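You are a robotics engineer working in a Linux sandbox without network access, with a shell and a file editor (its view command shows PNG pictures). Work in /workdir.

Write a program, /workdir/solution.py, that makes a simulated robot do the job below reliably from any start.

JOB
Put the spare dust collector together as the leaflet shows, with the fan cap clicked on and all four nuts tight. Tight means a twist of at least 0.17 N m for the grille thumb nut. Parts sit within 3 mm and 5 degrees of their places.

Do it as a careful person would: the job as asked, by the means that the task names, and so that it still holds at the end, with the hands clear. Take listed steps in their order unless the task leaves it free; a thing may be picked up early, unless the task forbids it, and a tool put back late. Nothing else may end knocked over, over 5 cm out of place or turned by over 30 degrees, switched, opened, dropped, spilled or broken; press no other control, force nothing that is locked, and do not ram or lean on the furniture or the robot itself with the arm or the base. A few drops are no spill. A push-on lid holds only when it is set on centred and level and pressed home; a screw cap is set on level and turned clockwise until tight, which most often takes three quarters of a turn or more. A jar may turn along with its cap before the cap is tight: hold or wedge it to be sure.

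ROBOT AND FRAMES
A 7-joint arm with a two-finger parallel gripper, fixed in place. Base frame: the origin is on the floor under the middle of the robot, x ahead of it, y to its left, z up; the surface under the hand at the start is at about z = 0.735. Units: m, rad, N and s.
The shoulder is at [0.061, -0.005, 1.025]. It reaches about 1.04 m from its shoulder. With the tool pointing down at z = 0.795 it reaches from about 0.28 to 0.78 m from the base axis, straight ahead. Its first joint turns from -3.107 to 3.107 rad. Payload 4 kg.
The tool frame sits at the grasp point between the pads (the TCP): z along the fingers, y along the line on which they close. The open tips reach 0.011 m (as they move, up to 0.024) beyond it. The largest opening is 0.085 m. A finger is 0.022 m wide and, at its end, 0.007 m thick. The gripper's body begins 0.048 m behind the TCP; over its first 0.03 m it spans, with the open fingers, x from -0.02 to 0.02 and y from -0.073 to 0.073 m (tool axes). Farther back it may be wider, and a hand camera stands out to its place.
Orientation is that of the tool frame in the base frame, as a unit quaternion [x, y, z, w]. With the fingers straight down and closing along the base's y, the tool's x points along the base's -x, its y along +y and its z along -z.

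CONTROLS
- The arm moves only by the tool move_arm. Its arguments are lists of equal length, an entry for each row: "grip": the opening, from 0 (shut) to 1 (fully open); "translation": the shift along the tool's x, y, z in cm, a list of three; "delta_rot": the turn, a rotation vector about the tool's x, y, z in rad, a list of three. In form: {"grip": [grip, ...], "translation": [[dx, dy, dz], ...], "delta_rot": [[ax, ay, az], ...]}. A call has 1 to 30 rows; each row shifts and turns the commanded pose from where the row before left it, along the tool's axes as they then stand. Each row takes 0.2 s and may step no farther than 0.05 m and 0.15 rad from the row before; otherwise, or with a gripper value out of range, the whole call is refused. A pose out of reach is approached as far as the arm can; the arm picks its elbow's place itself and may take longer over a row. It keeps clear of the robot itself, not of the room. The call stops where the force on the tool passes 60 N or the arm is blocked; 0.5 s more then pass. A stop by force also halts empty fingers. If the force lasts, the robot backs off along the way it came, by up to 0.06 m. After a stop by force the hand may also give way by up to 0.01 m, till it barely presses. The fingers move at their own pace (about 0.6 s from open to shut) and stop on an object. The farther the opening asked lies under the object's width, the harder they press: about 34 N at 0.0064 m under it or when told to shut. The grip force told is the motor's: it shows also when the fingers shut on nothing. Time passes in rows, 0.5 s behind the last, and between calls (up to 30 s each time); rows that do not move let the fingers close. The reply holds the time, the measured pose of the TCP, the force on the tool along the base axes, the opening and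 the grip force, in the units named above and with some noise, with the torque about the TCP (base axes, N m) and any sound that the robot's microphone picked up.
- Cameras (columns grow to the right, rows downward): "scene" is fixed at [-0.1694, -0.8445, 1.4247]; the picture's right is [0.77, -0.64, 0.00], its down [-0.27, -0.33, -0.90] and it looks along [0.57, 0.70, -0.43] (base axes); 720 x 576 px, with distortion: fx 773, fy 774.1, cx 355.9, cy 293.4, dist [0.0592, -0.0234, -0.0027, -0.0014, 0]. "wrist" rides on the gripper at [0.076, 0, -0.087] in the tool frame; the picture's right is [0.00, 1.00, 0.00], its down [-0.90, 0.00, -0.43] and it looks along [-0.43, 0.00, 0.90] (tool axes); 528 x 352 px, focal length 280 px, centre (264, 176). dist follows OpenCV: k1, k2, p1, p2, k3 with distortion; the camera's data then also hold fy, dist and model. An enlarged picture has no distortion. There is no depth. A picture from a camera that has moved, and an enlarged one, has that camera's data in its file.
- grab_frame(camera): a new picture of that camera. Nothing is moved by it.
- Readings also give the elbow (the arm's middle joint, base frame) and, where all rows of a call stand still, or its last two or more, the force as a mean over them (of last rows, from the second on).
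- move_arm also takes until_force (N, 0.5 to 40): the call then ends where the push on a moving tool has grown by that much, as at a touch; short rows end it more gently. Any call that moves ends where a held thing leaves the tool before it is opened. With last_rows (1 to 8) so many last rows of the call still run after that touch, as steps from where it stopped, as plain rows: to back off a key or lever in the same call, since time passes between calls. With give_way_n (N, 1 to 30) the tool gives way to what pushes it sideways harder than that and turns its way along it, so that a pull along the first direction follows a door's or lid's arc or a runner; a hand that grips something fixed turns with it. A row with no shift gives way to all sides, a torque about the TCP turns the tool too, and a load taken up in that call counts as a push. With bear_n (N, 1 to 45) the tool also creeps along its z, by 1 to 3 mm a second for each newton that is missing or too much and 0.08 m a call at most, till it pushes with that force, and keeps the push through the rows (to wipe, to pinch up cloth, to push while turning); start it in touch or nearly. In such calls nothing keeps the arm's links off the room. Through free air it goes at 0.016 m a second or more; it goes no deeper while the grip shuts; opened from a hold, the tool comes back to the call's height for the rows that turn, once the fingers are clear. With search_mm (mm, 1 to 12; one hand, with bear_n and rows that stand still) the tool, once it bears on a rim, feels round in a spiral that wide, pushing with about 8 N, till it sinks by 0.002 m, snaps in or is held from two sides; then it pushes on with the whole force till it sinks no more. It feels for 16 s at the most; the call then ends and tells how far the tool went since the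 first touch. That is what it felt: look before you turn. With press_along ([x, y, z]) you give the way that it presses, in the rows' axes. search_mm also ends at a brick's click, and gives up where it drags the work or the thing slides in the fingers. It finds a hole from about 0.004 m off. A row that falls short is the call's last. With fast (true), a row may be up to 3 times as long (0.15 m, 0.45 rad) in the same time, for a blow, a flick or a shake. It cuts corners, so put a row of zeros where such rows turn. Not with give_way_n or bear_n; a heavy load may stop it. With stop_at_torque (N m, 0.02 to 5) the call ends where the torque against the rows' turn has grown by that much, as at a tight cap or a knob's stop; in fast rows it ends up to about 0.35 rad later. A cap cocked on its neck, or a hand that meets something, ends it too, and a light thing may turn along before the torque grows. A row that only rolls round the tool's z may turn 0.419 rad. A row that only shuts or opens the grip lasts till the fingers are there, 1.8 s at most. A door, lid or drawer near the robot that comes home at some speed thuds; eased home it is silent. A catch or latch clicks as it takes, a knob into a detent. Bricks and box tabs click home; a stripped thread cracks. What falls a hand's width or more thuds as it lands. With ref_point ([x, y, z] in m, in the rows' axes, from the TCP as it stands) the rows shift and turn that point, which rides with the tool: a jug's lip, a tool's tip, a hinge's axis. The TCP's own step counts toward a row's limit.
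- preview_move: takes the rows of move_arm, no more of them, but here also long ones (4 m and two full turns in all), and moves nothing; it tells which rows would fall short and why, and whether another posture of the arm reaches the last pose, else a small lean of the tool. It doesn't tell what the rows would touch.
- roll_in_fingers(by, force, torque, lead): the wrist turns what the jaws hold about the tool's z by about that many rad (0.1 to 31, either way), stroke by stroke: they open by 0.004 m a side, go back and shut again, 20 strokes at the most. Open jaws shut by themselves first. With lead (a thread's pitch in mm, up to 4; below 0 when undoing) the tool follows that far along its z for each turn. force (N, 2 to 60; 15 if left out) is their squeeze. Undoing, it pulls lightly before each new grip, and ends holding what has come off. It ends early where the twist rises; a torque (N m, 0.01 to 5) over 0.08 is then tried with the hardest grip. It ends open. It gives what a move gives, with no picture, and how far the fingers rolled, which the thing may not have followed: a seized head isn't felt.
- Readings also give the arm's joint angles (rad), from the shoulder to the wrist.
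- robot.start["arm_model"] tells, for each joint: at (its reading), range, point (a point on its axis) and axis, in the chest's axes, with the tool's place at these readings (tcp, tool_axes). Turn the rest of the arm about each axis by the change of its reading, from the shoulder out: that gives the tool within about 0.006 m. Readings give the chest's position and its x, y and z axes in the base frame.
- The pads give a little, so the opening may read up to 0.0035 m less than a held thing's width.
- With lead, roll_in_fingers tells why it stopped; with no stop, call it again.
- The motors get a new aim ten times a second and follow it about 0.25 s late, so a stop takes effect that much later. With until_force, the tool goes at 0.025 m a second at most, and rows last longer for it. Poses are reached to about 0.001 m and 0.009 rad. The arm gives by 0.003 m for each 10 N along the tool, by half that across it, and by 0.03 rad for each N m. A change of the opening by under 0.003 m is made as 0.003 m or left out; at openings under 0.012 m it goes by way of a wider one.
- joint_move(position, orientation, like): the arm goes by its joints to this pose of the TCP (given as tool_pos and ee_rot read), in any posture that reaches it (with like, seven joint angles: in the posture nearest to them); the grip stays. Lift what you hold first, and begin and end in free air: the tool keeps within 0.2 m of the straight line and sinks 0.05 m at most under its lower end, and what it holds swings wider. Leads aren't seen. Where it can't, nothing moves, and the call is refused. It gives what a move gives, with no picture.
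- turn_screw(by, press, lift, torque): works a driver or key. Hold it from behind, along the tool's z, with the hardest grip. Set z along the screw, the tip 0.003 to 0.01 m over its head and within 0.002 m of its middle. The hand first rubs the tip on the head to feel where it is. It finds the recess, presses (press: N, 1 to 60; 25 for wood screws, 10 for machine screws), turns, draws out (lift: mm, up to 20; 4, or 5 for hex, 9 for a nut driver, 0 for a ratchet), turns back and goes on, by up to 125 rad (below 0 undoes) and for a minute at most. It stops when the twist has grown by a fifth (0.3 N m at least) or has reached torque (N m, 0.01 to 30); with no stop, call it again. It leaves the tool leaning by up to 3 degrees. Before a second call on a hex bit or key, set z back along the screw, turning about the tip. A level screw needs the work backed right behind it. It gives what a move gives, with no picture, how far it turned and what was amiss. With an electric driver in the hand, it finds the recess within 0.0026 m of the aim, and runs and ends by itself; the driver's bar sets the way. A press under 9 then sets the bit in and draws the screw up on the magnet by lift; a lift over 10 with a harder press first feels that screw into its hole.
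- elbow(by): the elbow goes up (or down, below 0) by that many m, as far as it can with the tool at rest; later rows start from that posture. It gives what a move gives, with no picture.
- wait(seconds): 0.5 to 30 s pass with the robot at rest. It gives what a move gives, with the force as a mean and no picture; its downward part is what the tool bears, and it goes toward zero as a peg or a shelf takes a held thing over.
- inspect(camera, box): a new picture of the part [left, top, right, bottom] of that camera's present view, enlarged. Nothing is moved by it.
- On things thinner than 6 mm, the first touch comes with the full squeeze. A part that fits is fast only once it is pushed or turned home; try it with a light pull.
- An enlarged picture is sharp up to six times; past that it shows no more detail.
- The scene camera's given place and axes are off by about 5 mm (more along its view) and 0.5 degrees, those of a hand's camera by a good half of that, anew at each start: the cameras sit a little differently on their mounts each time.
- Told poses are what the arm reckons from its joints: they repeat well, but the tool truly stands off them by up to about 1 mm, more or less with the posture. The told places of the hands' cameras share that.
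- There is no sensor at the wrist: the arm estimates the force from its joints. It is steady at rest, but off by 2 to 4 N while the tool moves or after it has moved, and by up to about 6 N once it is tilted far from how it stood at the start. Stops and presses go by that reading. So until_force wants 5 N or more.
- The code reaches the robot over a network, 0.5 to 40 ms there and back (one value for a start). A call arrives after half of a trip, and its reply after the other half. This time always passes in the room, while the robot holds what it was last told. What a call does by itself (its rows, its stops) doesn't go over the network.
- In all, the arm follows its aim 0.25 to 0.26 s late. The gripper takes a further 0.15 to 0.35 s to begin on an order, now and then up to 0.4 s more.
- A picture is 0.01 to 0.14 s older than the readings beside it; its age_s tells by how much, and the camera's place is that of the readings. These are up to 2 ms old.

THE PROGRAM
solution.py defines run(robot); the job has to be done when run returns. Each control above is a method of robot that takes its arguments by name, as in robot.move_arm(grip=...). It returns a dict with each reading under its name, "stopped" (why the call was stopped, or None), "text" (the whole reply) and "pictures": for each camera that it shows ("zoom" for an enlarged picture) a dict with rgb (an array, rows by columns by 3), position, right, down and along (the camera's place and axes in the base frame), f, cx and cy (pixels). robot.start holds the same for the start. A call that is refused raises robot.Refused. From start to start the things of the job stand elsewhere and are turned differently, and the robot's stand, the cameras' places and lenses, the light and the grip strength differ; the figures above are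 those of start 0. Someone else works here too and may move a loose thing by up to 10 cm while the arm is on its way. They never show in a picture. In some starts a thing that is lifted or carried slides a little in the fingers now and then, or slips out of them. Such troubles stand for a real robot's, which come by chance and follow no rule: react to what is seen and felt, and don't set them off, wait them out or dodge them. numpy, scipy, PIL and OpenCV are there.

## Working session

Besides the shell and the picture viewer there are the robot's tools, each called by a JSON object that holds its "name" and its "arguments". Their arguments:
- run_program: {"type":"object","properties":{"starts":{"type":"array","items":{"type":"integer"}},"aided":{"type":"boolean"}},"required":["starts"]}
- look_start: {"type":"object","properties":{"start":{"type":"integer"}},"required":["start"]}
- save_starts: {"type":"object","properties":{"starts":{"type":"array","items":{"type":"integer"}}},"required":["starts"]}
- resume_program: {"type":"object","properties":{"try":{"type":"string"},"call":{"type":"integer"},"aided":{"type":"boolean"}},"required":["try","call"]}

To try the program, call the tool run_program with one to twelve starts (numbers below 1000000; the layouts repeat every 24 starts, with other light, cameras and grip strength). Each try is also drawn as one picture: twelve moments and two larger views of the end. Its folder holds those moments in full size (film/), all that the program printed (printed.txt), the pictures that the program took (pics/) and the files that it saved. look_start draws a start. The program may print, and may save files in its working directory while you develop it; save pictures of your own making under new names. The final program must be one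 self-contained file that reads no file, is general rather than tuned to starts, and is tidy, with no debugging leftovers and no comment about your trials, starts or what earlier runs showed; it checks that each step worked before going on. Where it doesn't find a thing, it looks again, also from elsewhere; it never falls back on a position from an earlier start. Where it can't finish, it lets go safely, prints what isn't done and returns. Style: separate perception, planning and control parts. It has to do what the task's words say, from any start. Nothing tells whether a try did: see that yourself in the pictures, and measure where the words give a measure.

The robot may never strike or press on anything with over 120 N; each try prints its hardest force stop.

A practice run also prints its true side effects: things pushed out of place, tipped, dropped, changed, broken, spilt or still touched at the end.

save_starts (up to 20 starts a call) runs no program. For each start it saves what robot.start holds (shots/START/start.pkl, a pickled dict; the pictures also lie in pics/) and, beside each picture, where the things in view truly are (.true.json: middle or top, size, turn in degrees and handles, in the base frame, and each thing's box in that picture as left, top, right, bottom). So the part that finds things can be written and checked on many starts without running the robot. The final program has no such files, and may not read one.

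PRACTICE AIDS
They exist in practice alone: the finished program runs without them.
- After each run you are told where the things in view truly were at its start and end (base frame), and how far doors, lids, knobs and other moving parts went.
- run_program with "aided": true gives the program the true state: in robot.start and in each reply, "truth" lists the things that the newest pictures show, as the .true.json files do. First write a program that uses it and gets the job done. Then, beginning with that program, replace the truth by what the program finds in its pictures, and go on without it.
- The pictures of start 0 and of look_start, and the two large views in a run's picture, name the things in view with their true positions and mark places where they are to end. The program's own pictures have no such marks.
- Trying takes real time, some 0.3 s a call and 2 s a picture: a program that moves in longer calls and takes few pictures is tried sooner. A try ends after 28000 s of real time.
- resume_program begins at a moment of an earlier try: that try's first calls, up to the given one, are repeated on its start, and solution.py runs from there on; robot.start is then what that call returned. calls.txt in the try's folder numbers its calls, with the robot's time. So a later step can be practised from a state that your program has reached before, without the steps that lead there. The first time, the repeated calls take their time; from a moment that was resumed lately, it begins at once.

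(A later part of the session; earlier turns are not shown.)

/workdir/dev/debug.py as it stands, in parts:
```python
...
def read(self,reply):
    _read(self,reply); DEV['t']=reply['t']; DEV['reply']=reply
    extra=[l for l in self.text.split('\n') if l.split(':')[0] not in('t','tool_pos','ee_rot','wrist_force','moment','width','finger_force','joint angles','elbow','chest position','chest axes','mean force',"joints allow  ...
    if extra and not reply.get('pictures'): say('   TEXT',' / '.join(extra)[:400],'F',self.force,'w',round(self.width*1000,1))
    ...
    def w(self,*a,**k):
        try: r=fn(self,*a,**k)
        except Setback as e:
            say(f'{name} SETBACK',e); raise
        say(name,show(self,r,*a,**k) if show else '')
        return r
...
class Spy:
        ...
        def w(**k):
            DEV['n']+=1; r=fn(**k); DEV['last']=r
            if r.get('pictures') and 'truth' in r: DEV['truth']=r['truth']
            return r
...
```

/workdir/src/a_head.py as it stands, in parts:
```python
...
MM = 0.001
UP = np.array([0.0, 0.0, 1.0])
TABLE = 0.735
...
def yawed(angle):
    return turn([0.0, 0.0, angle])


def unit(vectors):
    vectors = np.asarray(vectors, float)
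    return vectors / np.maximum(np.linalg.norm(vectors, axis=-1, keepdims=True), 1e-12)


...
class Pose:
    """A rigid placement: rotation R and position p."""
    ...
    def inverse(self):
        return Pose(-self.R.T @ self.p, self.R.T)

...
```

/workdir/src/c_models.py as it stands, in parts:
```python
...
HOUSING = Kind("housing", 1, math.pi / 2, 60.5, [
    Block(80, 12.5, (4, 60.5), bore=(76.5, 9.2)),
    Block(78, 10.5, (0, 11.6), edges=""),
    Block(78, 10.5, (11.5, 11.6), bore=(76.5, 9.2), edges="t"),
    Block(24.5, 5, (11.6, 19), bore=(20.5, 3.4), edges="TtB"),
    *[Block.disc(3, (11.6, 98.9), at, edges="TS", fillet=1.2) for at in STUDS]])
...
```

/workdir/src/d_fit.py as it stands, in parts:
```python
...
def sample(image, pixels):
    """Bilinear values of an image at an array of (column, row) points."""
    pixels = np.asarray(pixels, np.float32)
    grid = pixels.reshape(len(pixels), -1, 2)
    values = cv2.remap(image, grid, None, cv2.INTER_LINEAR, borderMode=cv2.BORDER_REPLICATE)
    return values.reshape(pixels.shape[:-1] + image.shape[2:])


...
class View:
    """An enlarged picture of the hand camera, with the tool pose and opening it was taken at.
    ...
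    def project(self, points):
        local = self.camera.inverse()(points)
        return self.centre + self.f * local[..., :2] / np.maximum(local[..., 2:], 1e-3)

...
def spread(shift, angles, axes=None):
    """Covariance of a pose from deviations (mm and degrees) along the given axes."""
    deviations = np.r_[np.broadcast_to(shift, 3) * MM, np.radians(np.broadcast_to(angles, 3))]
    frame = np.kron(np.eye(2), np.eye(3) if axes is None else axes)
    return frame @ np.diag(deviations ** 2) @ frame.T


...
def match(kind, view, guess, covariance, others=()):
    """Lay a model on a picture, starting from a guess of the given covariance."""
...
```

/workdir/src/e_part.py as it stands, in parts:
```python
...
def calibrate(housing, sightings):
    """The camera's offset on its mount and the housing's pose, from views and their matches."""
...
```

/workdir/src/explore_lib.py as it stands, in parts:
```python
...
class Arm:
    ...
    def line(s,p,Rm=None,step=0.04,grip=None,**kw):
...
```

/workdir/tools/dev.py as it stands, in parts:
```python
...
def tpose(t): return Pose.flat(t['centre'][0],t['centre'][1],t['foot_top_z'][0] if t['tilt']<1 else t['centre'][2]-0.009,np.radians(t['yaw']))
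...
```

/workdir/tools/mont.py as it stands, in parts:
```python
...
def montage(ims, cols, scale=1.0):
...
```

```bash
cd /workdir && cat dev/debug.py dev/phys1.py dev/phys2.py dev/collect2.py tools/dev.py tools/t_det.py tools/t_plan.py tools/mont.py
```

```text
# ---- dev only ----
import pickle, time, functools
np.set_printoptions(suppress=True, linewidth=200, precision=2)
TK={'dust collector housing':HOUSING,'fan motor':MOTOR,'fan wheel':FAN,'fan cap':CAP,'wrist rest':REST,'pleated filter':FILTER,'grille thumb nut':NUT,'spacer sleeve':SLEEVE,'filter frame':FRAME,'slotted grille':GRILLE}
def tpose(t): return Pose.flat(t['centre'][0],t['centre'][1],t['foot_top_z'][0] if t['tilt']<1 else t['centre'][2]-0.009,np.radians(t['yaw']))
DEV={'n':0,'pic':0,'truth':None,'t':0}
def fmt(p): return f'[{p.p[0]*1000:.1f} {p.p[1]*1000:.1f} {(p.p[2]-TABLE)*1000:.1f} y{math.degrees(p.yaw):.1f} t{math.degrees(p.tilt):.1f}]'
LOG=open('log.txt','w'); T0=time.time()
def say(*a): print(f'#{DEV["n"]} t{DEV["t"]:.0f} r{time.time()-T0:.0f}',*a,file=LOG,flush=True)
_read=Arm.read
def read(self,reply):
    _read(self,reply); DEV['t']=reply['t']; DEV['reply']=reply
    extra=[l for l in self.text.split('\n') if l.split(':')[0] not in('t','tool_pos','ee_rot','wrist_force','moment','width','finger_force','joint angles','elbow','chest position','chest axes','mean force',"joints allow a turn about the tool's z of")]
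    if extra and not reply.get('pictures'): say('   TEXT',' / '.join(extra)[:400],'F',self.force,'w',round(self.width*1000,1))
Arm.read=read
_picture=Arm.picture
def picture(self,*a,**k):
    v=_picture(self,*a,**k); DEV['pic']+=1; v.n=DEV['n']
    pickle.dump(dict(pic={k:x for k,x in DEV['last']['pictures']['zoom'].items() if k!='rgb'},mount=(self.mount.p,self.mount.R),seat=(self.seat.p,self.seat.R),width=self.width,truth=DEV['last'].get('truth')),open(f'v{v.n:03d}.pkl','wb'))
    return v
Arm.picture=picture
_omatch=Observer.match
def omatch(self,part,view,search):
    f=_omatch(self,part,view,search)
    c=change_between(part.kind,part.pose,f.pose)
    say(f'  match v{view.n} {part.kind.name}: sup {f.support:.2f} share {f.share:.2f} d',c[:3]*1000,np.degrees(c[3:]),'surprise %.1f'%(part.surprise(f,view) if f.covariance is not None else -1),fmt(f.pose))
    im=np.ascontiguousarray(view.image[...,::-1].astype(np.uint8))
    others=[(o.kind,o.pose) for o in self.scene.near(part.middle,0.13,[part])]
    P,px,n,sh=model_edges(part.kind,f.pose,view,others)
    if len(P):
        off,g=view.nearest_edges(px,n,3.0)
        for p,gg,o in zip(px,g,off): cv2.circle(im,tuple(np.round(p*8).astype(int)),7,(0,200,0) if gg and abs(o)<1.8 else (0,0,255),-1,cv2.LINE_AA,3)
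    cv2.putText(im,f'{view.n} {part.kind.name} {f.support:.2f}',(4,14),0,0.5,(255,0,255),1,cv2.LINE_AA)
    cv2.imwrite(f'm{view.n:03d}_{part.kind.name.split()[-1]}.jpg',im)
    pickle.dump(dict(kind=part.kind.name,guess=(part.pose.p,part.pose.R),search=search,found=(f.pose.p,f.pose.R),others=[(k.name,p.p,p.R) for k,p in others]),open(f'm{view.n:03d}_{part.kind.name.split()[-1]}.pkl','wb'))
    return f
Observer.match=omatch
def traced(cls,name,show=None):
    fn=getattr(cls,name)
    @functools.wraps(fn)
    def w(self,*a,**k):
        try: r=fn(self,*a,**k)
        except Setback as e:
            say(f'{name} SETBACK',e); raise
        say(name,show(self,r,*a,**k) if show else '')
        return r
    setattr(cls,name,w)
traced(Hand,'take',lambda s,r,part,g:f'{part.kind.name} pitch {math.degrees(g.pitch):.0f} skew {math.degrees(g.skew):.0f} at {g.grip.at*1000} w {s.arm.width*1000:.1f} ff {DEV["reply"]["finger_force"]} in-hand offset {(g.square@s.anchor.inverse()@part.pose).p*1000} {np.degrees(turn_of((g.square@s.anchor.inverse()@part.pose).R))} q {s.arm.joints}')
traced(Hand,'lower',lambda s,r,place,*a,**k:f'left {r*1000:.1f} F {s.arm.force} lateral {(s.held.pose.p-place.p)[:2]*1000}')

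class Spy:
    def __init__(self,robot):
        self._r=robot; self.start=dict(robot.start); self.Refused=robot.Refused
        if 'wrist' not in self.start.get('pictures',{}): self.start['pictures']={'wrist':dict(rgb=np.zeros((352,528,3)),f=279.5,cx=264.,cy=176.)}
    def __getattr__(self,name):
        fn=getattr(self._r,name)
        def w(**k):
            DEV['n']+=1; r=fn(**k); DEV['last']=r
            if r.get('pictures') and 'truth' in r: DEV['truth']=r['truth']
            return r
        return w
_init=Arm.__init__
Arm.__init__=lambda self,robot:_init(self,Spy(robot))

def symmetric(kind, seat):
    n = 12 if kind.period < 1 else int(round(2 * math.pi / kind.period))
    return [seat @ Pose(R=yawed(2 * math.pi * k / n)) for k in range(n)]

def run(robot):
    arm=Arm(robot); scene=Scene(); obs=Observer(arm,scene); hand=Hand(arm,scene,obs); reach=arm.reach
    scene.parts=[Part(TK[t['name']],tpose(t),spread((1,1,2.5),(1.5,1.5,2))) for t in robot.start['truth']]
    H=scene.of_kind(HOUSING,False)[0]; H.fitted=True
    obs.calibrate(H); say('mount',arm.mount.p*1000,turn_of(arm.mount.R)*1000,fmt(H.pose),'seat',arm.seat.p*1000)
    def fit(kind,*a,**k):
        for _ in range(3):
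            try: return fit1(kind,*a,**k)
            except Setback as e:
                part=scene.of_kind(kind,False)[0]; hand.held=None; arm.set_opening(0.05); obs.look_at(part.middle,0.35); arm.picture()
                c=[t for t in DEV['truth'] if TK[t['name']] is kind and not any(norm(t['centre']-o.middle)<0.008 for o in scene.of_kind(kind,True)+scene.of_kind(kind,False)[1:])]
                t=min(c,key=lambda t:norm(t['centre']-part.middle)); say('RELOCATE',t); part.pose=tpose(t); part.covariance=spread((1,1,2.5),(1.5,1.5,2))
        raise RuntimeError
    def fit1(kind,base,at,entry,rise,short=0,after=None):
        part=scene.of_kind(kind,False)[0]
        seat=base.pose@Pose(np.array(at)*MM)
        T=plan_transfer(scene,reach,part,symmetric(kind,seat.raised(short*MM)),(rise-short)*MM,False,lambda t,g:0)
        if T is None:
            spot=Pose(np.r_[reach.shoulder[:2]+0.33*yawed(reach.bearing(H.pose.p))[:2,0],TABLE])
            T=plan_transfer(scene,reach,part,symmetric(CAP,spot),0.06,True,lambda t,g:0)
            hand.take(part,T.grasp); hand.carry(T.place.raised(0.02)); hand.check_held(); hand.lower(T.place,[0]); hand.let_go()
            part.covariance=spread(2,3)
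            T=plan_transfer(scene,reach,part,symmetric(kind,seat.raised(short*MM)),(rise-short)*MM,False,lambda t,g:0)
        local=base.pose.inverse()@T.place
        hand.take(part,T.grasp)
        hand.carry((base.pose@local).raised((rise-short)*MM))
        hand.check_held()
        views=[]
        if kind in (FRAME,GRILLE):
            a=arm.aim
            for side in (-1,1):
                arm.follow([a.shifted(side*0.055*a.R[:,1])]); hand.sync(arm.pose)
                obs.follow_assembly(base,[arm.picture(base.pose(base.kind.skin),5*MM)])
                say('base',fmt(base.pose))
        else:
            obs.follow_assembly(base,[arm.picture(base.pose(base.kind.skin),5*MM)])
        place=base.pose@local
        arm.follow([hand.tool_for(place.raised((rise-short)*MM))]); arm.follow([hand.tool_for(place.raised((entry+6-short)*MM))])
        left=hand.lower(place,[(entry-short)*MM,0])
        hand.check_held()
        if after: after(part,place)
        hand.let_go()
        part.pose=place.raised(-short*MM); part.fitted=True; part.covariance=spread(0.5,0.5)
        obs.sight(part,spread((1.5,1.5,3),2))
        say('TRUTH',[(t['name'][-6:],t['centre'],t['foot_top_z'],t['tilt']) for t in DEV['truth'] if TK[t['name']] is kind and norm(t['centre']-part.middle)<0.03])
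        return part
    def press(part,place):
        for f in (15,30,45):
            if not arm.follow([hand.tool_for(place.raised(-f*0.3*MM-2*MM))],1*MM,until_force=min(f,40)): pass
            hand.sync(arm.pose); say('press',f,(part.pose.p-place.p)*1000,arm.force)
            if 'click' in arm.text: break
    motor=fit(MOTOR,H,(0,0,11.5),7.5,30)
    fan=fit(FAN,motor,(0,0,20),23,40)
    cap=fit(CAP,motor,(0,0,37),6,25,after=press)
    for a,b in STUDS: fit(SLEEVE,H,(a,b,11.5),87.5,100,15.5)
    frame=fit(FRAME,H,(0,0,61.5),37.5,50)
    for x in (-36,36): fit(FILTER,frame,(x,0,5),5,45)
    grille=fit(GRILLE,frame,(0,0,23),14.5,27)
    rest=fit(REST,grille,(0,62,3),10.7,25)
    nut=fit(NUT,grille,(61,61,3),11.5,24)

def run(robot):
    arm=Arm(robot); scene=Scene(); obs=Observer(arm,scene); hand=Hand(arm,scene,obs); reach=arm.reach
    arm.mount=Pose(np.array([1.39,3.9,1.68])*MM,turn(np.array([-3.66,-1.66,0.62])*MM)); arm.opening=arm.width
    H=Part(HOUSING,Pose.flat(0.6232,0.0647,TABLE,math.radians(2.3)),spread(1,1)); G=Part(GRILLE,H.pose.raised(0.084),spread(1,1)); H.fitted=G.fitted=True
    nut=Part(NUT,Pose.flat(0.576,-0.2037,0.739,math.radians(-88.6)),spread(1,1))
    scene.parts=[H,G,nut]
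    seat=G.pose@Pose(np.array([61,61,3])*MM)
    T=plan_transfer(scene,reach,nut,[seat@Pose(R=yawed(k*math.pi/6)) for k in range(12)],0.024,False,lambda t,g:0)
    hand.take(nut,T.grasp)
    def spun(tool,spin): return Pose(tool.p,reach.orientation(tool.p,np.zeros(3),spin))
    tool=hand.tool_for(T.place); place=T.place.turned([0,0,2.6-reach.lean_and_spin(tool)[1]]); local=G.pose.inverse()@place
    hand.carry(place.raised(0.024)); hand.check_held()
    obs.follow_assembly(G,[arm.picture(G.pose(G.kind.skin),5*MM)])
    place=G.pose@local
    arm.follow([hand.tool_for(place.raised(0.024))]); arm.follow([hand.tool_for(place.raised(0.017))])
    left=hand.lower(place,[0.0115,0.006])
    def st(tag): say(tag,'spin %.2f'%reach.lean_and_spin(arm.pose)[1],'p',(arm.pose.p-place.p)*1000,'F',arm.force,'M',arm.moment,'w %.1f'%(arm.width*1000),DEV['reply']['finger_force'],'q',arm.joints)
    def look():
        v=arm.picture(nut.pose(nut.kind.skin),8*MM)
        say('TRUTH',[(t['name'][-6:],t['centre'],t['foot_top_z'],t['yaw']) for t in DEV['truth'] if 'hous' in t['name'] or 'nut' in t['name'] and t['centre'][2]>0.8])
    def roll(angle,swing,**k):
        n=math.ceil(abs(angle)/swing)
        ok=True
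        for j in range(0,n,30):
            a=arm.aim; ok=arm.rows([a@Pose(R=yawed(angle*(i+1)/n)) for i in range(min(30,n-j))],**k)
            if not ok: break
        return ok
    arm.follow([arm.aim.raised(-1*MM)]); st('pressed'); look()
    low=np.r_[place.p[:2],place.p[2]+3.5*MM+tip_reach(0.025)]
    def mz(n=3):
        v=[]
        for _ in range(n): arm.rest(1); v.append(arm.moment[2])
        return np.array(v)
    for k in range(7):
        ok=roll(5.2,0.41); st(f'stroke {k} {ok}')
        arm.set_opening(0.032); arm.follow([Pose(low,arm.aim.R)]); roll(-5.236,0.41)
        arm.set_opening(0.0215)
    look()
    ok=roll(1.6,0.41); look(); arm.set_opening(0.032)
    for angle,sw in ((0.1,0.05),(0.2,0.05),(0.3,0.05),(0.5,0.1),(0.9,0.15)):
        arm.set_opening(0.0); st('shut'); roll(angle,sw); st('turned'); a=mz(3); arm.set_opening(0.032); b=mz(3); say('MZ',angle,a,b,a.mean()-b.mean()); look()
    arm.order('roll_in_fingers',by=1.0,torque=0.25,lead=1.0); st('builtin'); look()
    arm.follow([arm.aim.raised(0.04)])

def run(robot):
    arm=Arm(robot); scene=Scene(); obs=Observer(arm,scene); reach=arm.reach; log=[]
    def keep(tag): log.append(dict(tag=tag,pic=DEV['last']['pictures']['zoom'],truth=DEV['last']['truth'],width=arm.width))
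    H=Part(HOUSING,tpose([t for t in robot.start['truth'] if 'housing' in t['name']][0]),spread(1,1))
    for r,bs in ((0.50,(-60,-30,0,30,60)),(0.80,(48,24,0,-24,-48))):
        for b in bs:
            pt=np.r_[reach.shoulder[:2]+r*yawed(math.radians(b))[:2,0],TABLE]
            if obs.look_at(pt,0.40,[1.57]): arm.picture(); keep('survey')
            else: say('no view',r,b)
    for dy in (-0.04,0.04):
        p=np.r_[reach.shoulder[:2]+0.52*yawed(reach.bearing(H.middle))[:2,0],TABLE+0.30]+yawed(reach.bearing(H.middle))[:,1]*dy
        arm.travel(Pose(p,reach.orientation(p,reach.outward_lean(p,1.05),0.0)))
        r=arm.robot.inspect(camera='wrist',box=[48,0,480,288]); keep('stereo')
    for spin, slant in ((2.3, 0.5), (1.2, 0.5), (0.0, 0.0), (-1.2, 0.5), (-2.3, 0.5)):
        if obs.look_at(H.middle, 0.30, [spin], slant): arm.picture(H.pose(HOUSING.skin),15*MM); keep('calib')
    pickle.dump(dict(log=log,truth=robot.start['truth']),open('log.pkl','wb'))
    say('done')
import sys,pickle,json,os,glob,time
sys.path.insert(0,'/workdir/tools')
from mont import montage
for f in sorted(glob.glob('/workdir/src/[a-y]_*.py')): exec(compile(open(f).read(),f,'exec'))
np.set_printoptions(suppress=True,linewidth=200,precision=2)
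TK={'dust collector housing':HOUSING,'fan motor':MOTOR,'fan wheel':FAN,'fan cap':CAP,'wrist rest':REST,'pleated filter':FILTER,'grille thumb nut':NUT,'spacer sleeve':SLEEVE,'filter frame':FRAME,'slotted grille':GRILLE}
def tpose(t): return Pose.flat(t['centre'][0],t['centre'][1],t['foot_top_z'][0] if t['tilt']<1 else t['centre'][2]-0.009,np.radians(t['yaw']))
def draw(view,items,scale=2,others=()):
    im=cv2.resize(view.image[...,::-1].astype(np.uint8),None,fx=scale,fy=scale,interpolation=cv2.INTER_CUBIC)
    for kind,pose in items:
        P,px,n,sh=model_edges(kind,pose,view,others)
        if len(P)==0: continue
        off,f=view.nearest_edges(px,n,2.0)
        for p,g,o in zip(px,f,off): cv2.circle(im,tuple(np.round((p+0.5)*scale*8-4).astype(int)),9,(0,200,0) if g and abs(o)<1.2 else (0,0,255),-1,cv2.LINE_AA,3)
    return im
exec(open('/workdir/tools/dev.py').read())
for f in sys.argv[1:]:
    D=pickle.load(open(f,'rb'))
    H0=tpose([t for t in D['truth'] if 'housing' in t['name']][0])
    S=[]
    for e in D['log']:
        if e['tag']=='calib':
            v=View(e['pic'],Pose(),e['width']); m=match(HOUSING,v,H0,spread(5,1.5)); m=match(HOUSING,v,m.pose,spread(2,1)); S.append((v,m))
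    mount,H=calibrate(H0,S); print(f,'mount',mount.p*1000)
    T={}
    for e in D['log']:
        for t in e['truth']:
            if t['name'] in TK: T[(t['name'],tuple(t['centre']))]=t
    T=list(T.values()); res={}; t0=time.time(); tp=0
    for n,e in enumerate([e for e in D['log'] if e['tag']=='survey']):
        v=View(e['pic'],mount,e['width'])
        for kind in KINDS:
            t1=time.time(); P=proposals(kind,v,TABLE+(0.007 if kind is GRILLE else 0.002),kind.count+4 if kind.radius<0.02 else kind.count+1); tp+=time.time()-t1
            for rank,p in enumerate(P):
                m=match(kind,v,p,spread((2,2,5 if kind is GRILLE else 2.5),(2,2,3)))
                d=[norm((tpose(t).p-m.pose.p)[:2]) if TK[t['name']] is kind else 9 for t in T]; i=int(np.argmin(d))
                if d[i]<0.006: res.setdefault(kind.name,{}).setdefault(i,[]).append(f'{m.support:.2f}/{m.share:.1f}r{rank}')
                elif m.support>0.55:
                    o=min(T,key=lambda t:norm((tpose(t).p-m.pose.p)[:2])-TK[t['name']].radius)
                    inside=norm((tpose(o).p-m.pose.p)[:2])<TK[o['name']].radius+0.008
                    res.setdefault(kind.name,{}).setdefault('F',[]).append(f'{m.support:.2f}:'+(o['name'][-5:] if inside else f'({m.pose.p[0]:.2f},{m.pose.p[1]:.2f})'))
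    print('time',time.time()-t0,tp)
    for kind in KINDS:
        r=res.get(kind.name,{})
        print(' ',kind.name,[' '.join(r.get(i,['MISSED'])) for i,t in enumerate(T) if TK[t['name']] is kind],'FALSE',' '.join(sorted(r.get('F',[]),reverse=True)[:7]))
exec(open('/workdir/tools/dev.py').read())
def truth(s):
    f=sorted(glob.glob(f'/workdir/shots/{s}/pics/*scene*.true.json'))[0]
    T=json.load(open(f)); return T['things'] if isinstance(T,dict) else T
def places(kind,seat):
    n=12 if kind.period<1 else int(round(2*math.pi/kind.period))
    return [seat@Pose(R=yawed(2*math.pi*k/n)) for k in range(n)]
for s in map(int,sys.argv[1:]):
    st=pickle.load(open(f'/workdir/shots/{s}/start.pkl','rb')); reach=Reach(st); sc=Scene()
    sc.parts=[Part(TK[t['name']],tpose(t),spread(1,1)) for t in truth(s)]
    H=sc.of_kind(HOUSING,False)[0]; H.fitted=True
    far=max(reach.radius(H.pose([a*MM,b*MM,0])) for a,b in STUDS)
    if far>0.695: H.pose=H.pose.shifted(-(far-0.695)*yawed(reach.bearing(H.pose.p))[:,0])
    steps=[(MOTOR,(0,0,11.5),20),(FAN,(0,0,31.5),35),(CAP,(0,0,48.5),20),*[(SLEEVE,(a,b,27),84) for a,b in STUDS],(FRAME,(0,0,61.5),50),(FILTER,(36,0,66.5),30),(FILTER,(-36,0,66.5),30),(GRILLE,(0,0,84.5),27),*[(NUT,(a,b,97),12) for a,b in STUDS[:3]],(REST,(0,62,87.5),25)]
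    out=[]; t0=time.time()
    for kind,at,rise in steps:
        c=sc.of_kind(kind,False)
        if not c: out.append(kind.name[-5:]+' ?'); continue
        part=c[0]; seat=H.pose@Pose(np.array(at)*MM)
        T=plan_transfer(sc,reach,part,places(kind,seat),rise*MM,False,lambda t,g:0)
        if T: out.append(f'{kind.name[-5:]} {np.degrees(T.grasp.pitch):.0f}')
        else:
            spot=Pose(np.r_[reach.shoulder[:2]+0.36*yawed(reach.bearing(H.pose.p))[:2,0],TABLE])
            sc2=Scene(); sc2.parts=[p for p in sc.parts if norm((p.middle-spot.p)[:2])>0.25]
            T=plan_transfer(sc2,reach,part,[spot@Pose(R=yawed(k*math.pi/4)) for k in range(8)],0.06,True,lambda t,g:0)
            out.append(f'[{kind.name[-5:]} '+(f'{np.degrees(T.grasp.pitch):.0f} sk{np.degrees(T.grasp.skew):.0f} at{T.grasp.grip.at[0]*1000:.0f},{T.grasp.grip.at[1]*1000:.0f}]' if T else 'NONE]'))
        part.pose=seat if kind is not SLEEVE else seat.raised(-15.5*MM); part.fitted=True
    print(s,' | '.join(out),f'{time.time()-t0:.0f}s',flush=True)
import sys, cv2, numpy as np
def montage(ims, cols, scale=1.0):
    h=max(i.shape[0] for i in ims); w=max(i.shape[1] for i in ims)
    rows=(len(ims)+cols-1)//cols
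    M=np.zeros((rows*h,cols*w,3),np.uint8)
    for k,i in enumerate(ims):
        if i.ndim==2: i=cv2.cvtColor(i,cv2.COLOR_GRAY2BGR)
        M[(k//cols)*h:(k//cols)*h+i.shape[0],(k%cols)*w:(k%cols)*w+i.shape[1]]=i
    if scale!=1: M=cv2.resize(M,None,fx=scale,fy=scale,interpolation=cv2.INTER_AREA if scale<1 else cv2.INTER_CUBIC)
    return M
if __name__=='__main__':
    out=sys.argv[1]; cols=int(sys.argv[2]); sc=float(sys.argv[3])
    cv2.imwrite(out,montage([cv2.imread(p) for p in sys.argv[4:]],cols,sc))
```

```bash
cd /workdir && cat > tools/t_show.py <<'EOF'
exec(open('/workdir/tools/dev.py').read())
D=pickle.load(open(sys.argv[1],'rb'))
ims=[np.ascontiguousarray(e['pic']['rgb'][...,::-1]) for e in D['log'] if e['tag']==sys.argv[2]]
print([i.shape for i in ims])
cv2.imwrite('view/s.png',montage(ims,int(sys.argv[3]),float(sys.argv[4])))
for e in D['log']:
    if e['tag']==sys.argv[2]: print(np.array(e['pic']['position']),np.array(e['pic']['along']),e['pic']['f'])
EOF
python3 tools/t_show.py runs/016_start48/log.pkl survey 3 0.95; ls shots | head -50; ls start0/pics
```

```text
[(352, 528, 3), (352, 528, 3), (352, 528, 3), (352, 528, 3), (352, 528, 3), (352, 528, 3), (352, 528, 3), (352, 528, 3), (352, 528, 3), (352, 528, 3)]
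[ 0.31 -0.43  1.13] [-0.19 -0.11 -0.98] 439.2
[ 0.49 -0.25  1.13] [-0.11 -0.2  -0.97] 439.2
[0.56 0.   1.14] [ 0.   -0.23 -0.97] 439.2
[0.49 0.25 1.14] [ 0.12 -0.19 -0.97] 439.2
[0.31 0.43 1.14] [ 0.2  -0.11 -0.97] 439.2
[0.52 0.51 1.12] [ 0.36  0.07 -0.93] 439.2
[0.68 0.28 1.12] [ 0.36 -0.08 -0.93] 439.2
[0.74 0.   1.12] [ 0.29 -0.23 -0.93] 439.2
[ 0.68 -0.28  1.12] [ 0.17 -0.32 -0.93] 439.2
[ 0.52 -0.51  1.12] [ 0.02 -0.36 -0.93] 439.2
0
1
10
11
12
13
14
15
16
17
18
19
2
20
21
22
23
3
4
5
6
7
8
9
000_scene.json
000_scene.png
000_wrist.json
000_wrist.png
```

View /workdir/start0/pics/000_scene.png

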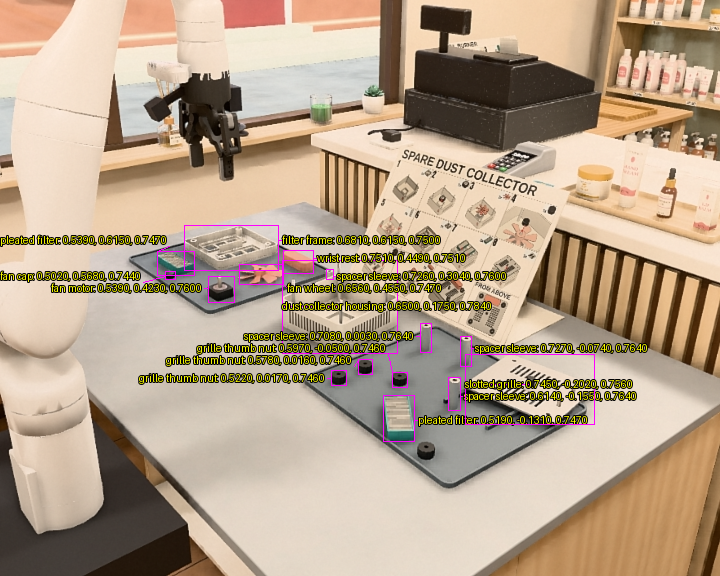

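View /workdir/view/s.png

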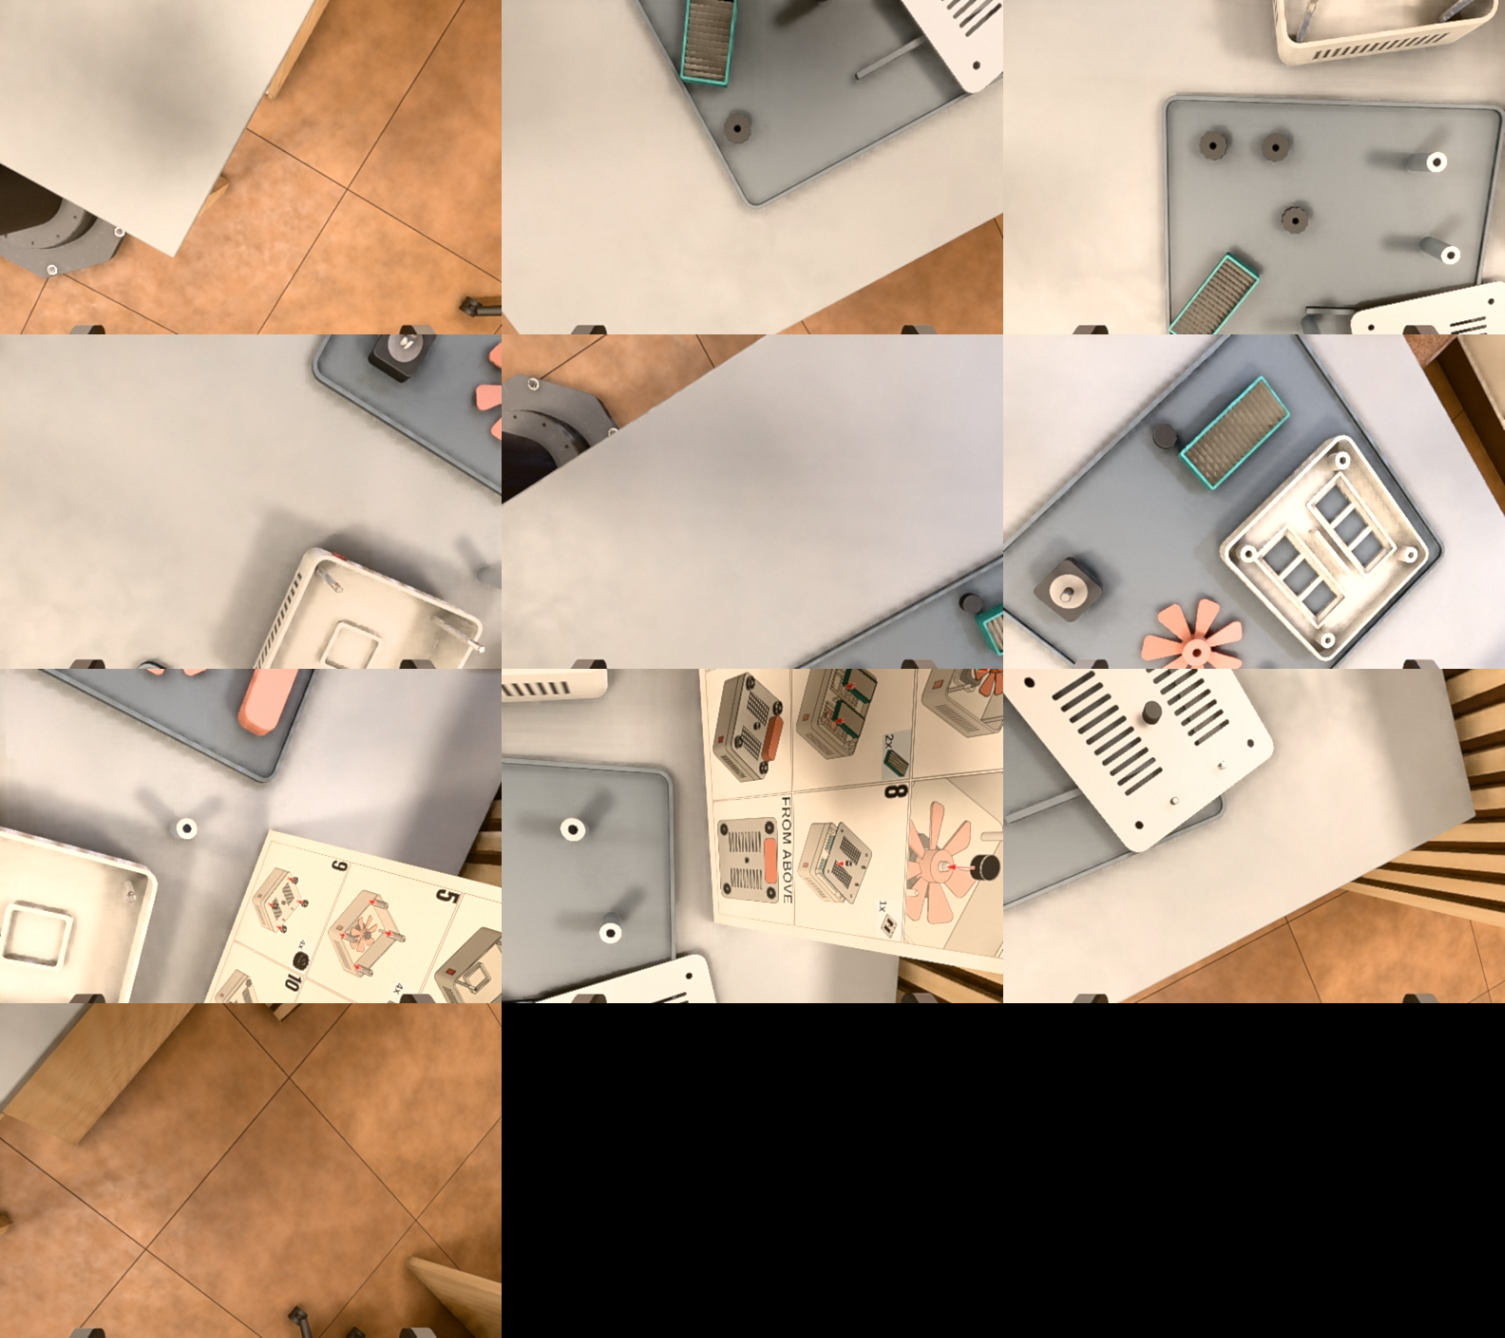

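```bash
cd /workdir && cat > tools/t_show.py <<'EOF'
exec(open('/workdir/tools/dev.py').read())
ims=[]
for s in (48,57,68):
    D=pickle.load(open(f'runs/016_start{s}/log.pkl','rb'))
    E=[e for e in D['log'] if e['tag']=='stereo'][:1]+[e for e in D['log'] if e['tag']=='calib']
    E=[E[i] for i in (0,1,2,4)]
    ims+=[np.ascontiguousarray(e['pic']['rgb'][...,::-1]) for e in E]
cv2.imwrite('view/s.png',montage(ims,4,0.75))
EOF
python3 tools/t_show.py
```

```text
(no output)
```

View /workdir/view/s.png

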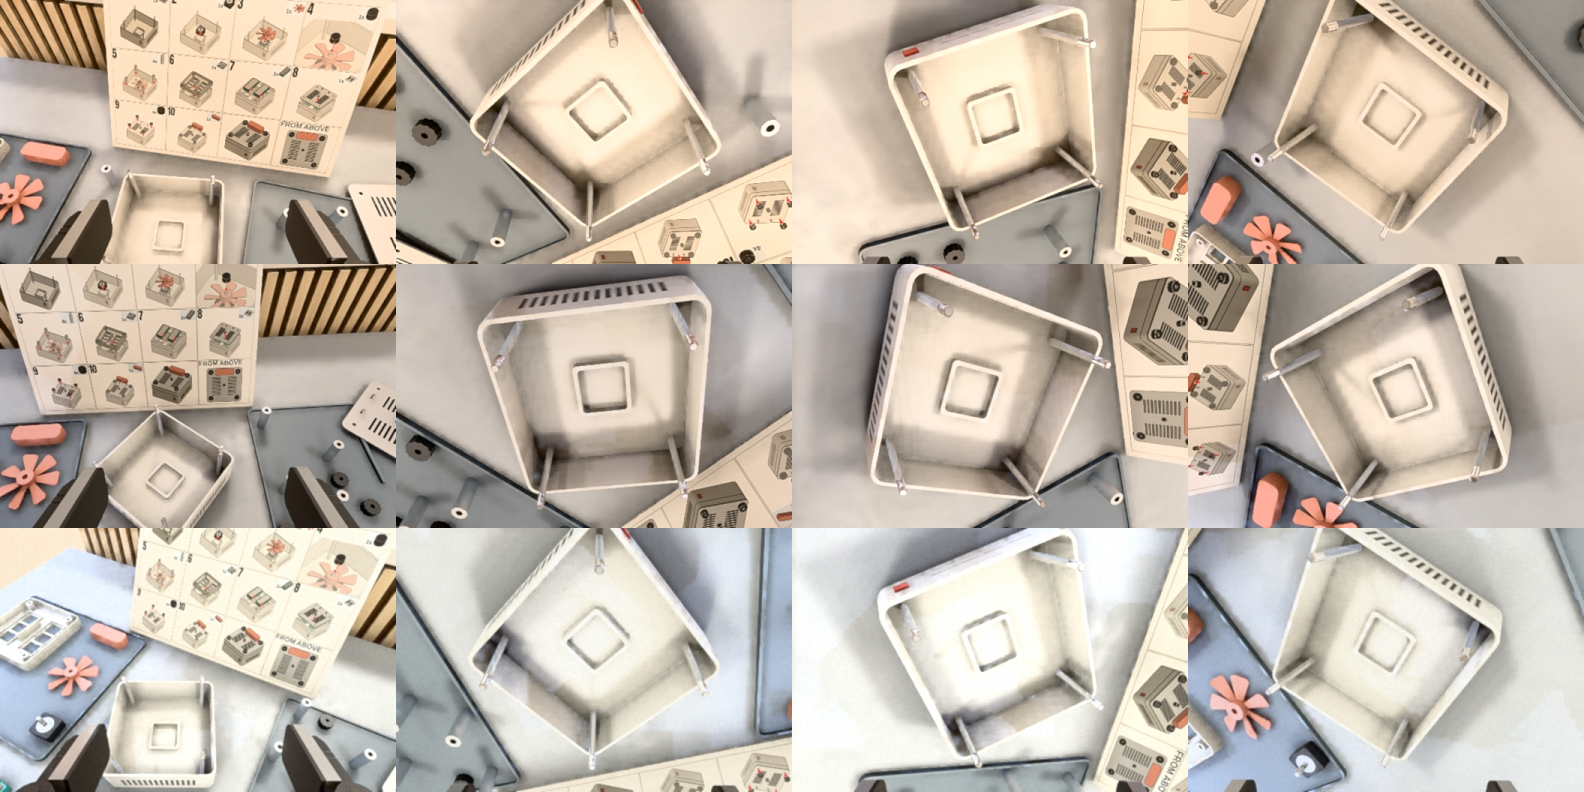

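```bash
cd /workdir && cat > tools/t_wall.py <<'EOF'
exec(open('/workdir/tools/dev.py').read())
ims=[]
for s in (48,57,68):
    D=pickle.load(open(f'runs/016_start{s}/log.pkl','rb'))
    H0=tpose([t for t in D['truth'] if 'housing' in t['name']][0]); S=[]
    for e in D['log']:
        if e['tag']=='calib':
            v=View(e['pic'],Pose(),e['width']); m=match(HOUSING,v,H0,spread(5,1.5)); m=match(HOUSING,v,m.pose,spread(2,1)); S.append((v,m))
    mount,H=calibrate(H0,S)
    for k in range(4):
        W=H@Pose(R=yawed(k*math.pi/2)); best=None
        for v,m in S:
            v.camera=v.told@mount
            c=W([0,-0.08,0.03]); f=unit(v.camera.p-c)@-W.R[:,1]
            if best is None or f>best[0]: best=(f,v)
        f,v=best
        X,Z=np.meshgrid(np.arange(-80,80,0.5),np.arange(62,0,-0.5))
        P=W(np.stack([X,np.full_like(X,-80),Z],-1)*MM)
        im=np.ascontiguousarray(sample(v.image,v.project(P))[...,::-1].astype(np.uint8))
        for x in range(0,320,20): cv2.line(im,(x,0),(x,6),(255,0,0))
        for z in range(4,124,20): cv2.line(im,(0,z),(6,z),(255,0,0))
        cv2.putText(im,f'{k} {f:.2f}',(10,118),0,0.5,(255,0,255)); ims.append(im)
    # leaflet
    V=[View(e['pic'],mount,e['width']) for e in D['log'] if e['tag']=='stereo']
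    sift=cv2.SIFT_create(); K=[sift.detectAndCompute(cv2.cvtColor(v.image.astype(np.uint8),cv2.COLOR_RGB2GRAY),None) for v in V]
    M=[a for a,b in cv2.BFMatcher().knnMatch(K[0][1],K[1][1],k=2) if a.distance<0.7*b.distance]
    px=[np.array([K[0][0][m.queryIdx].pt for m in M]),np.array([K[1][0][m.trainIdx].pt for m in M])]
    R=[unit(np.c_[(p-v.centre)/v.f,np.ones(len(p))])@v.camera.R.T for p,v in zip(px,V)]
    b=V[1].camera.p-V[0].camera.p; n=np.cross(R[0],R[1]); t=(np.cross(b,R[1])*n).sum(1)/(n*n).sum(1); gap=np.abs(unit(n)@b)
    P=V[0].camera.p+R[0]*t[:,None]; ok=(gap<0.002)&(t>0.1)&(t<0.7)&(P[:,2]>TABLE+0.01); P=P[ok]
    rng=np.random.default_rng(0); best=[]
    for _ in range(300):
        a,b_,c=P[rng.choice(len(P),3,replace=False)]; nn=unit(np.cross(b_-a,c-a))
        i=np.abs((P-a)@nn)<0.004
        if i.sum()>len(best): best=P[i]
    c=best.mean(0); nn=np.linalg.svd(best-c)[2][2]; nn*=np.sign(nn[2]); u=unit(np.cross(UP,nn)); w=np.cross(nn,u)
    foot=c-w*(c[2]-TABLE)/w[2]; L=Pose(foot,np.c_[u,w,nn]); q=L.inverse()(best)
    print(s,len(M),len(P),len(best),'tilt',np.degrees(np.arcsin(nn[2])),'foot',foot,'u',u,'range',q.min(0),q.max(0))
    X,Y=np.meshgrid(np.arange(-320,320,2.),np.arange(380,-20,-2.))
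    im=np.ascontiguousarray(sample(V[0].image,V[0].project(L(np.stack([X,Y,0*X],-1)*MM)))[...,::-1].astype(np.uint8))
    for p in q: cv2.circle(im,(int((p[0]*1000+320)/2),int((380-p[1]*1000)/2)),1,(0,0,255))
    for x in range(10,320,25): cv2.line(im,(x,0),(x,6),(255,0,0))
    for z in range(15,200,25): cv2.line(im,(0,z),(6,z),(255,0,0))
    ims.append(im)
cv2.imwrite('view/s.png',montage(ims,5,1))
EOF
python3 tools/t_wall.py
```

```text
48 320 259 259 tilt 38.61764557381317 foot [0.77 0.16 0.73] u [ 0.1 -1.   0. ] range [-0.32 -0.07 -0.03] [0.21 0.28 0.12]
57 376 280 280 tilt 39.247173504361264 foot [0.82 0.04 0.73] u [ 0.02 -1.    0.  ] range [-0.24 -0.05 -0.13] [0.32 0.29 0.35]
68 327 259 181 tilt 30.033217250386745 foot [0.81 0.35 0.73] u [ 0.01 -1.    0.  ] range [-0.2   0.03 -0.  ] [0.18 0.24 0.  ]
```

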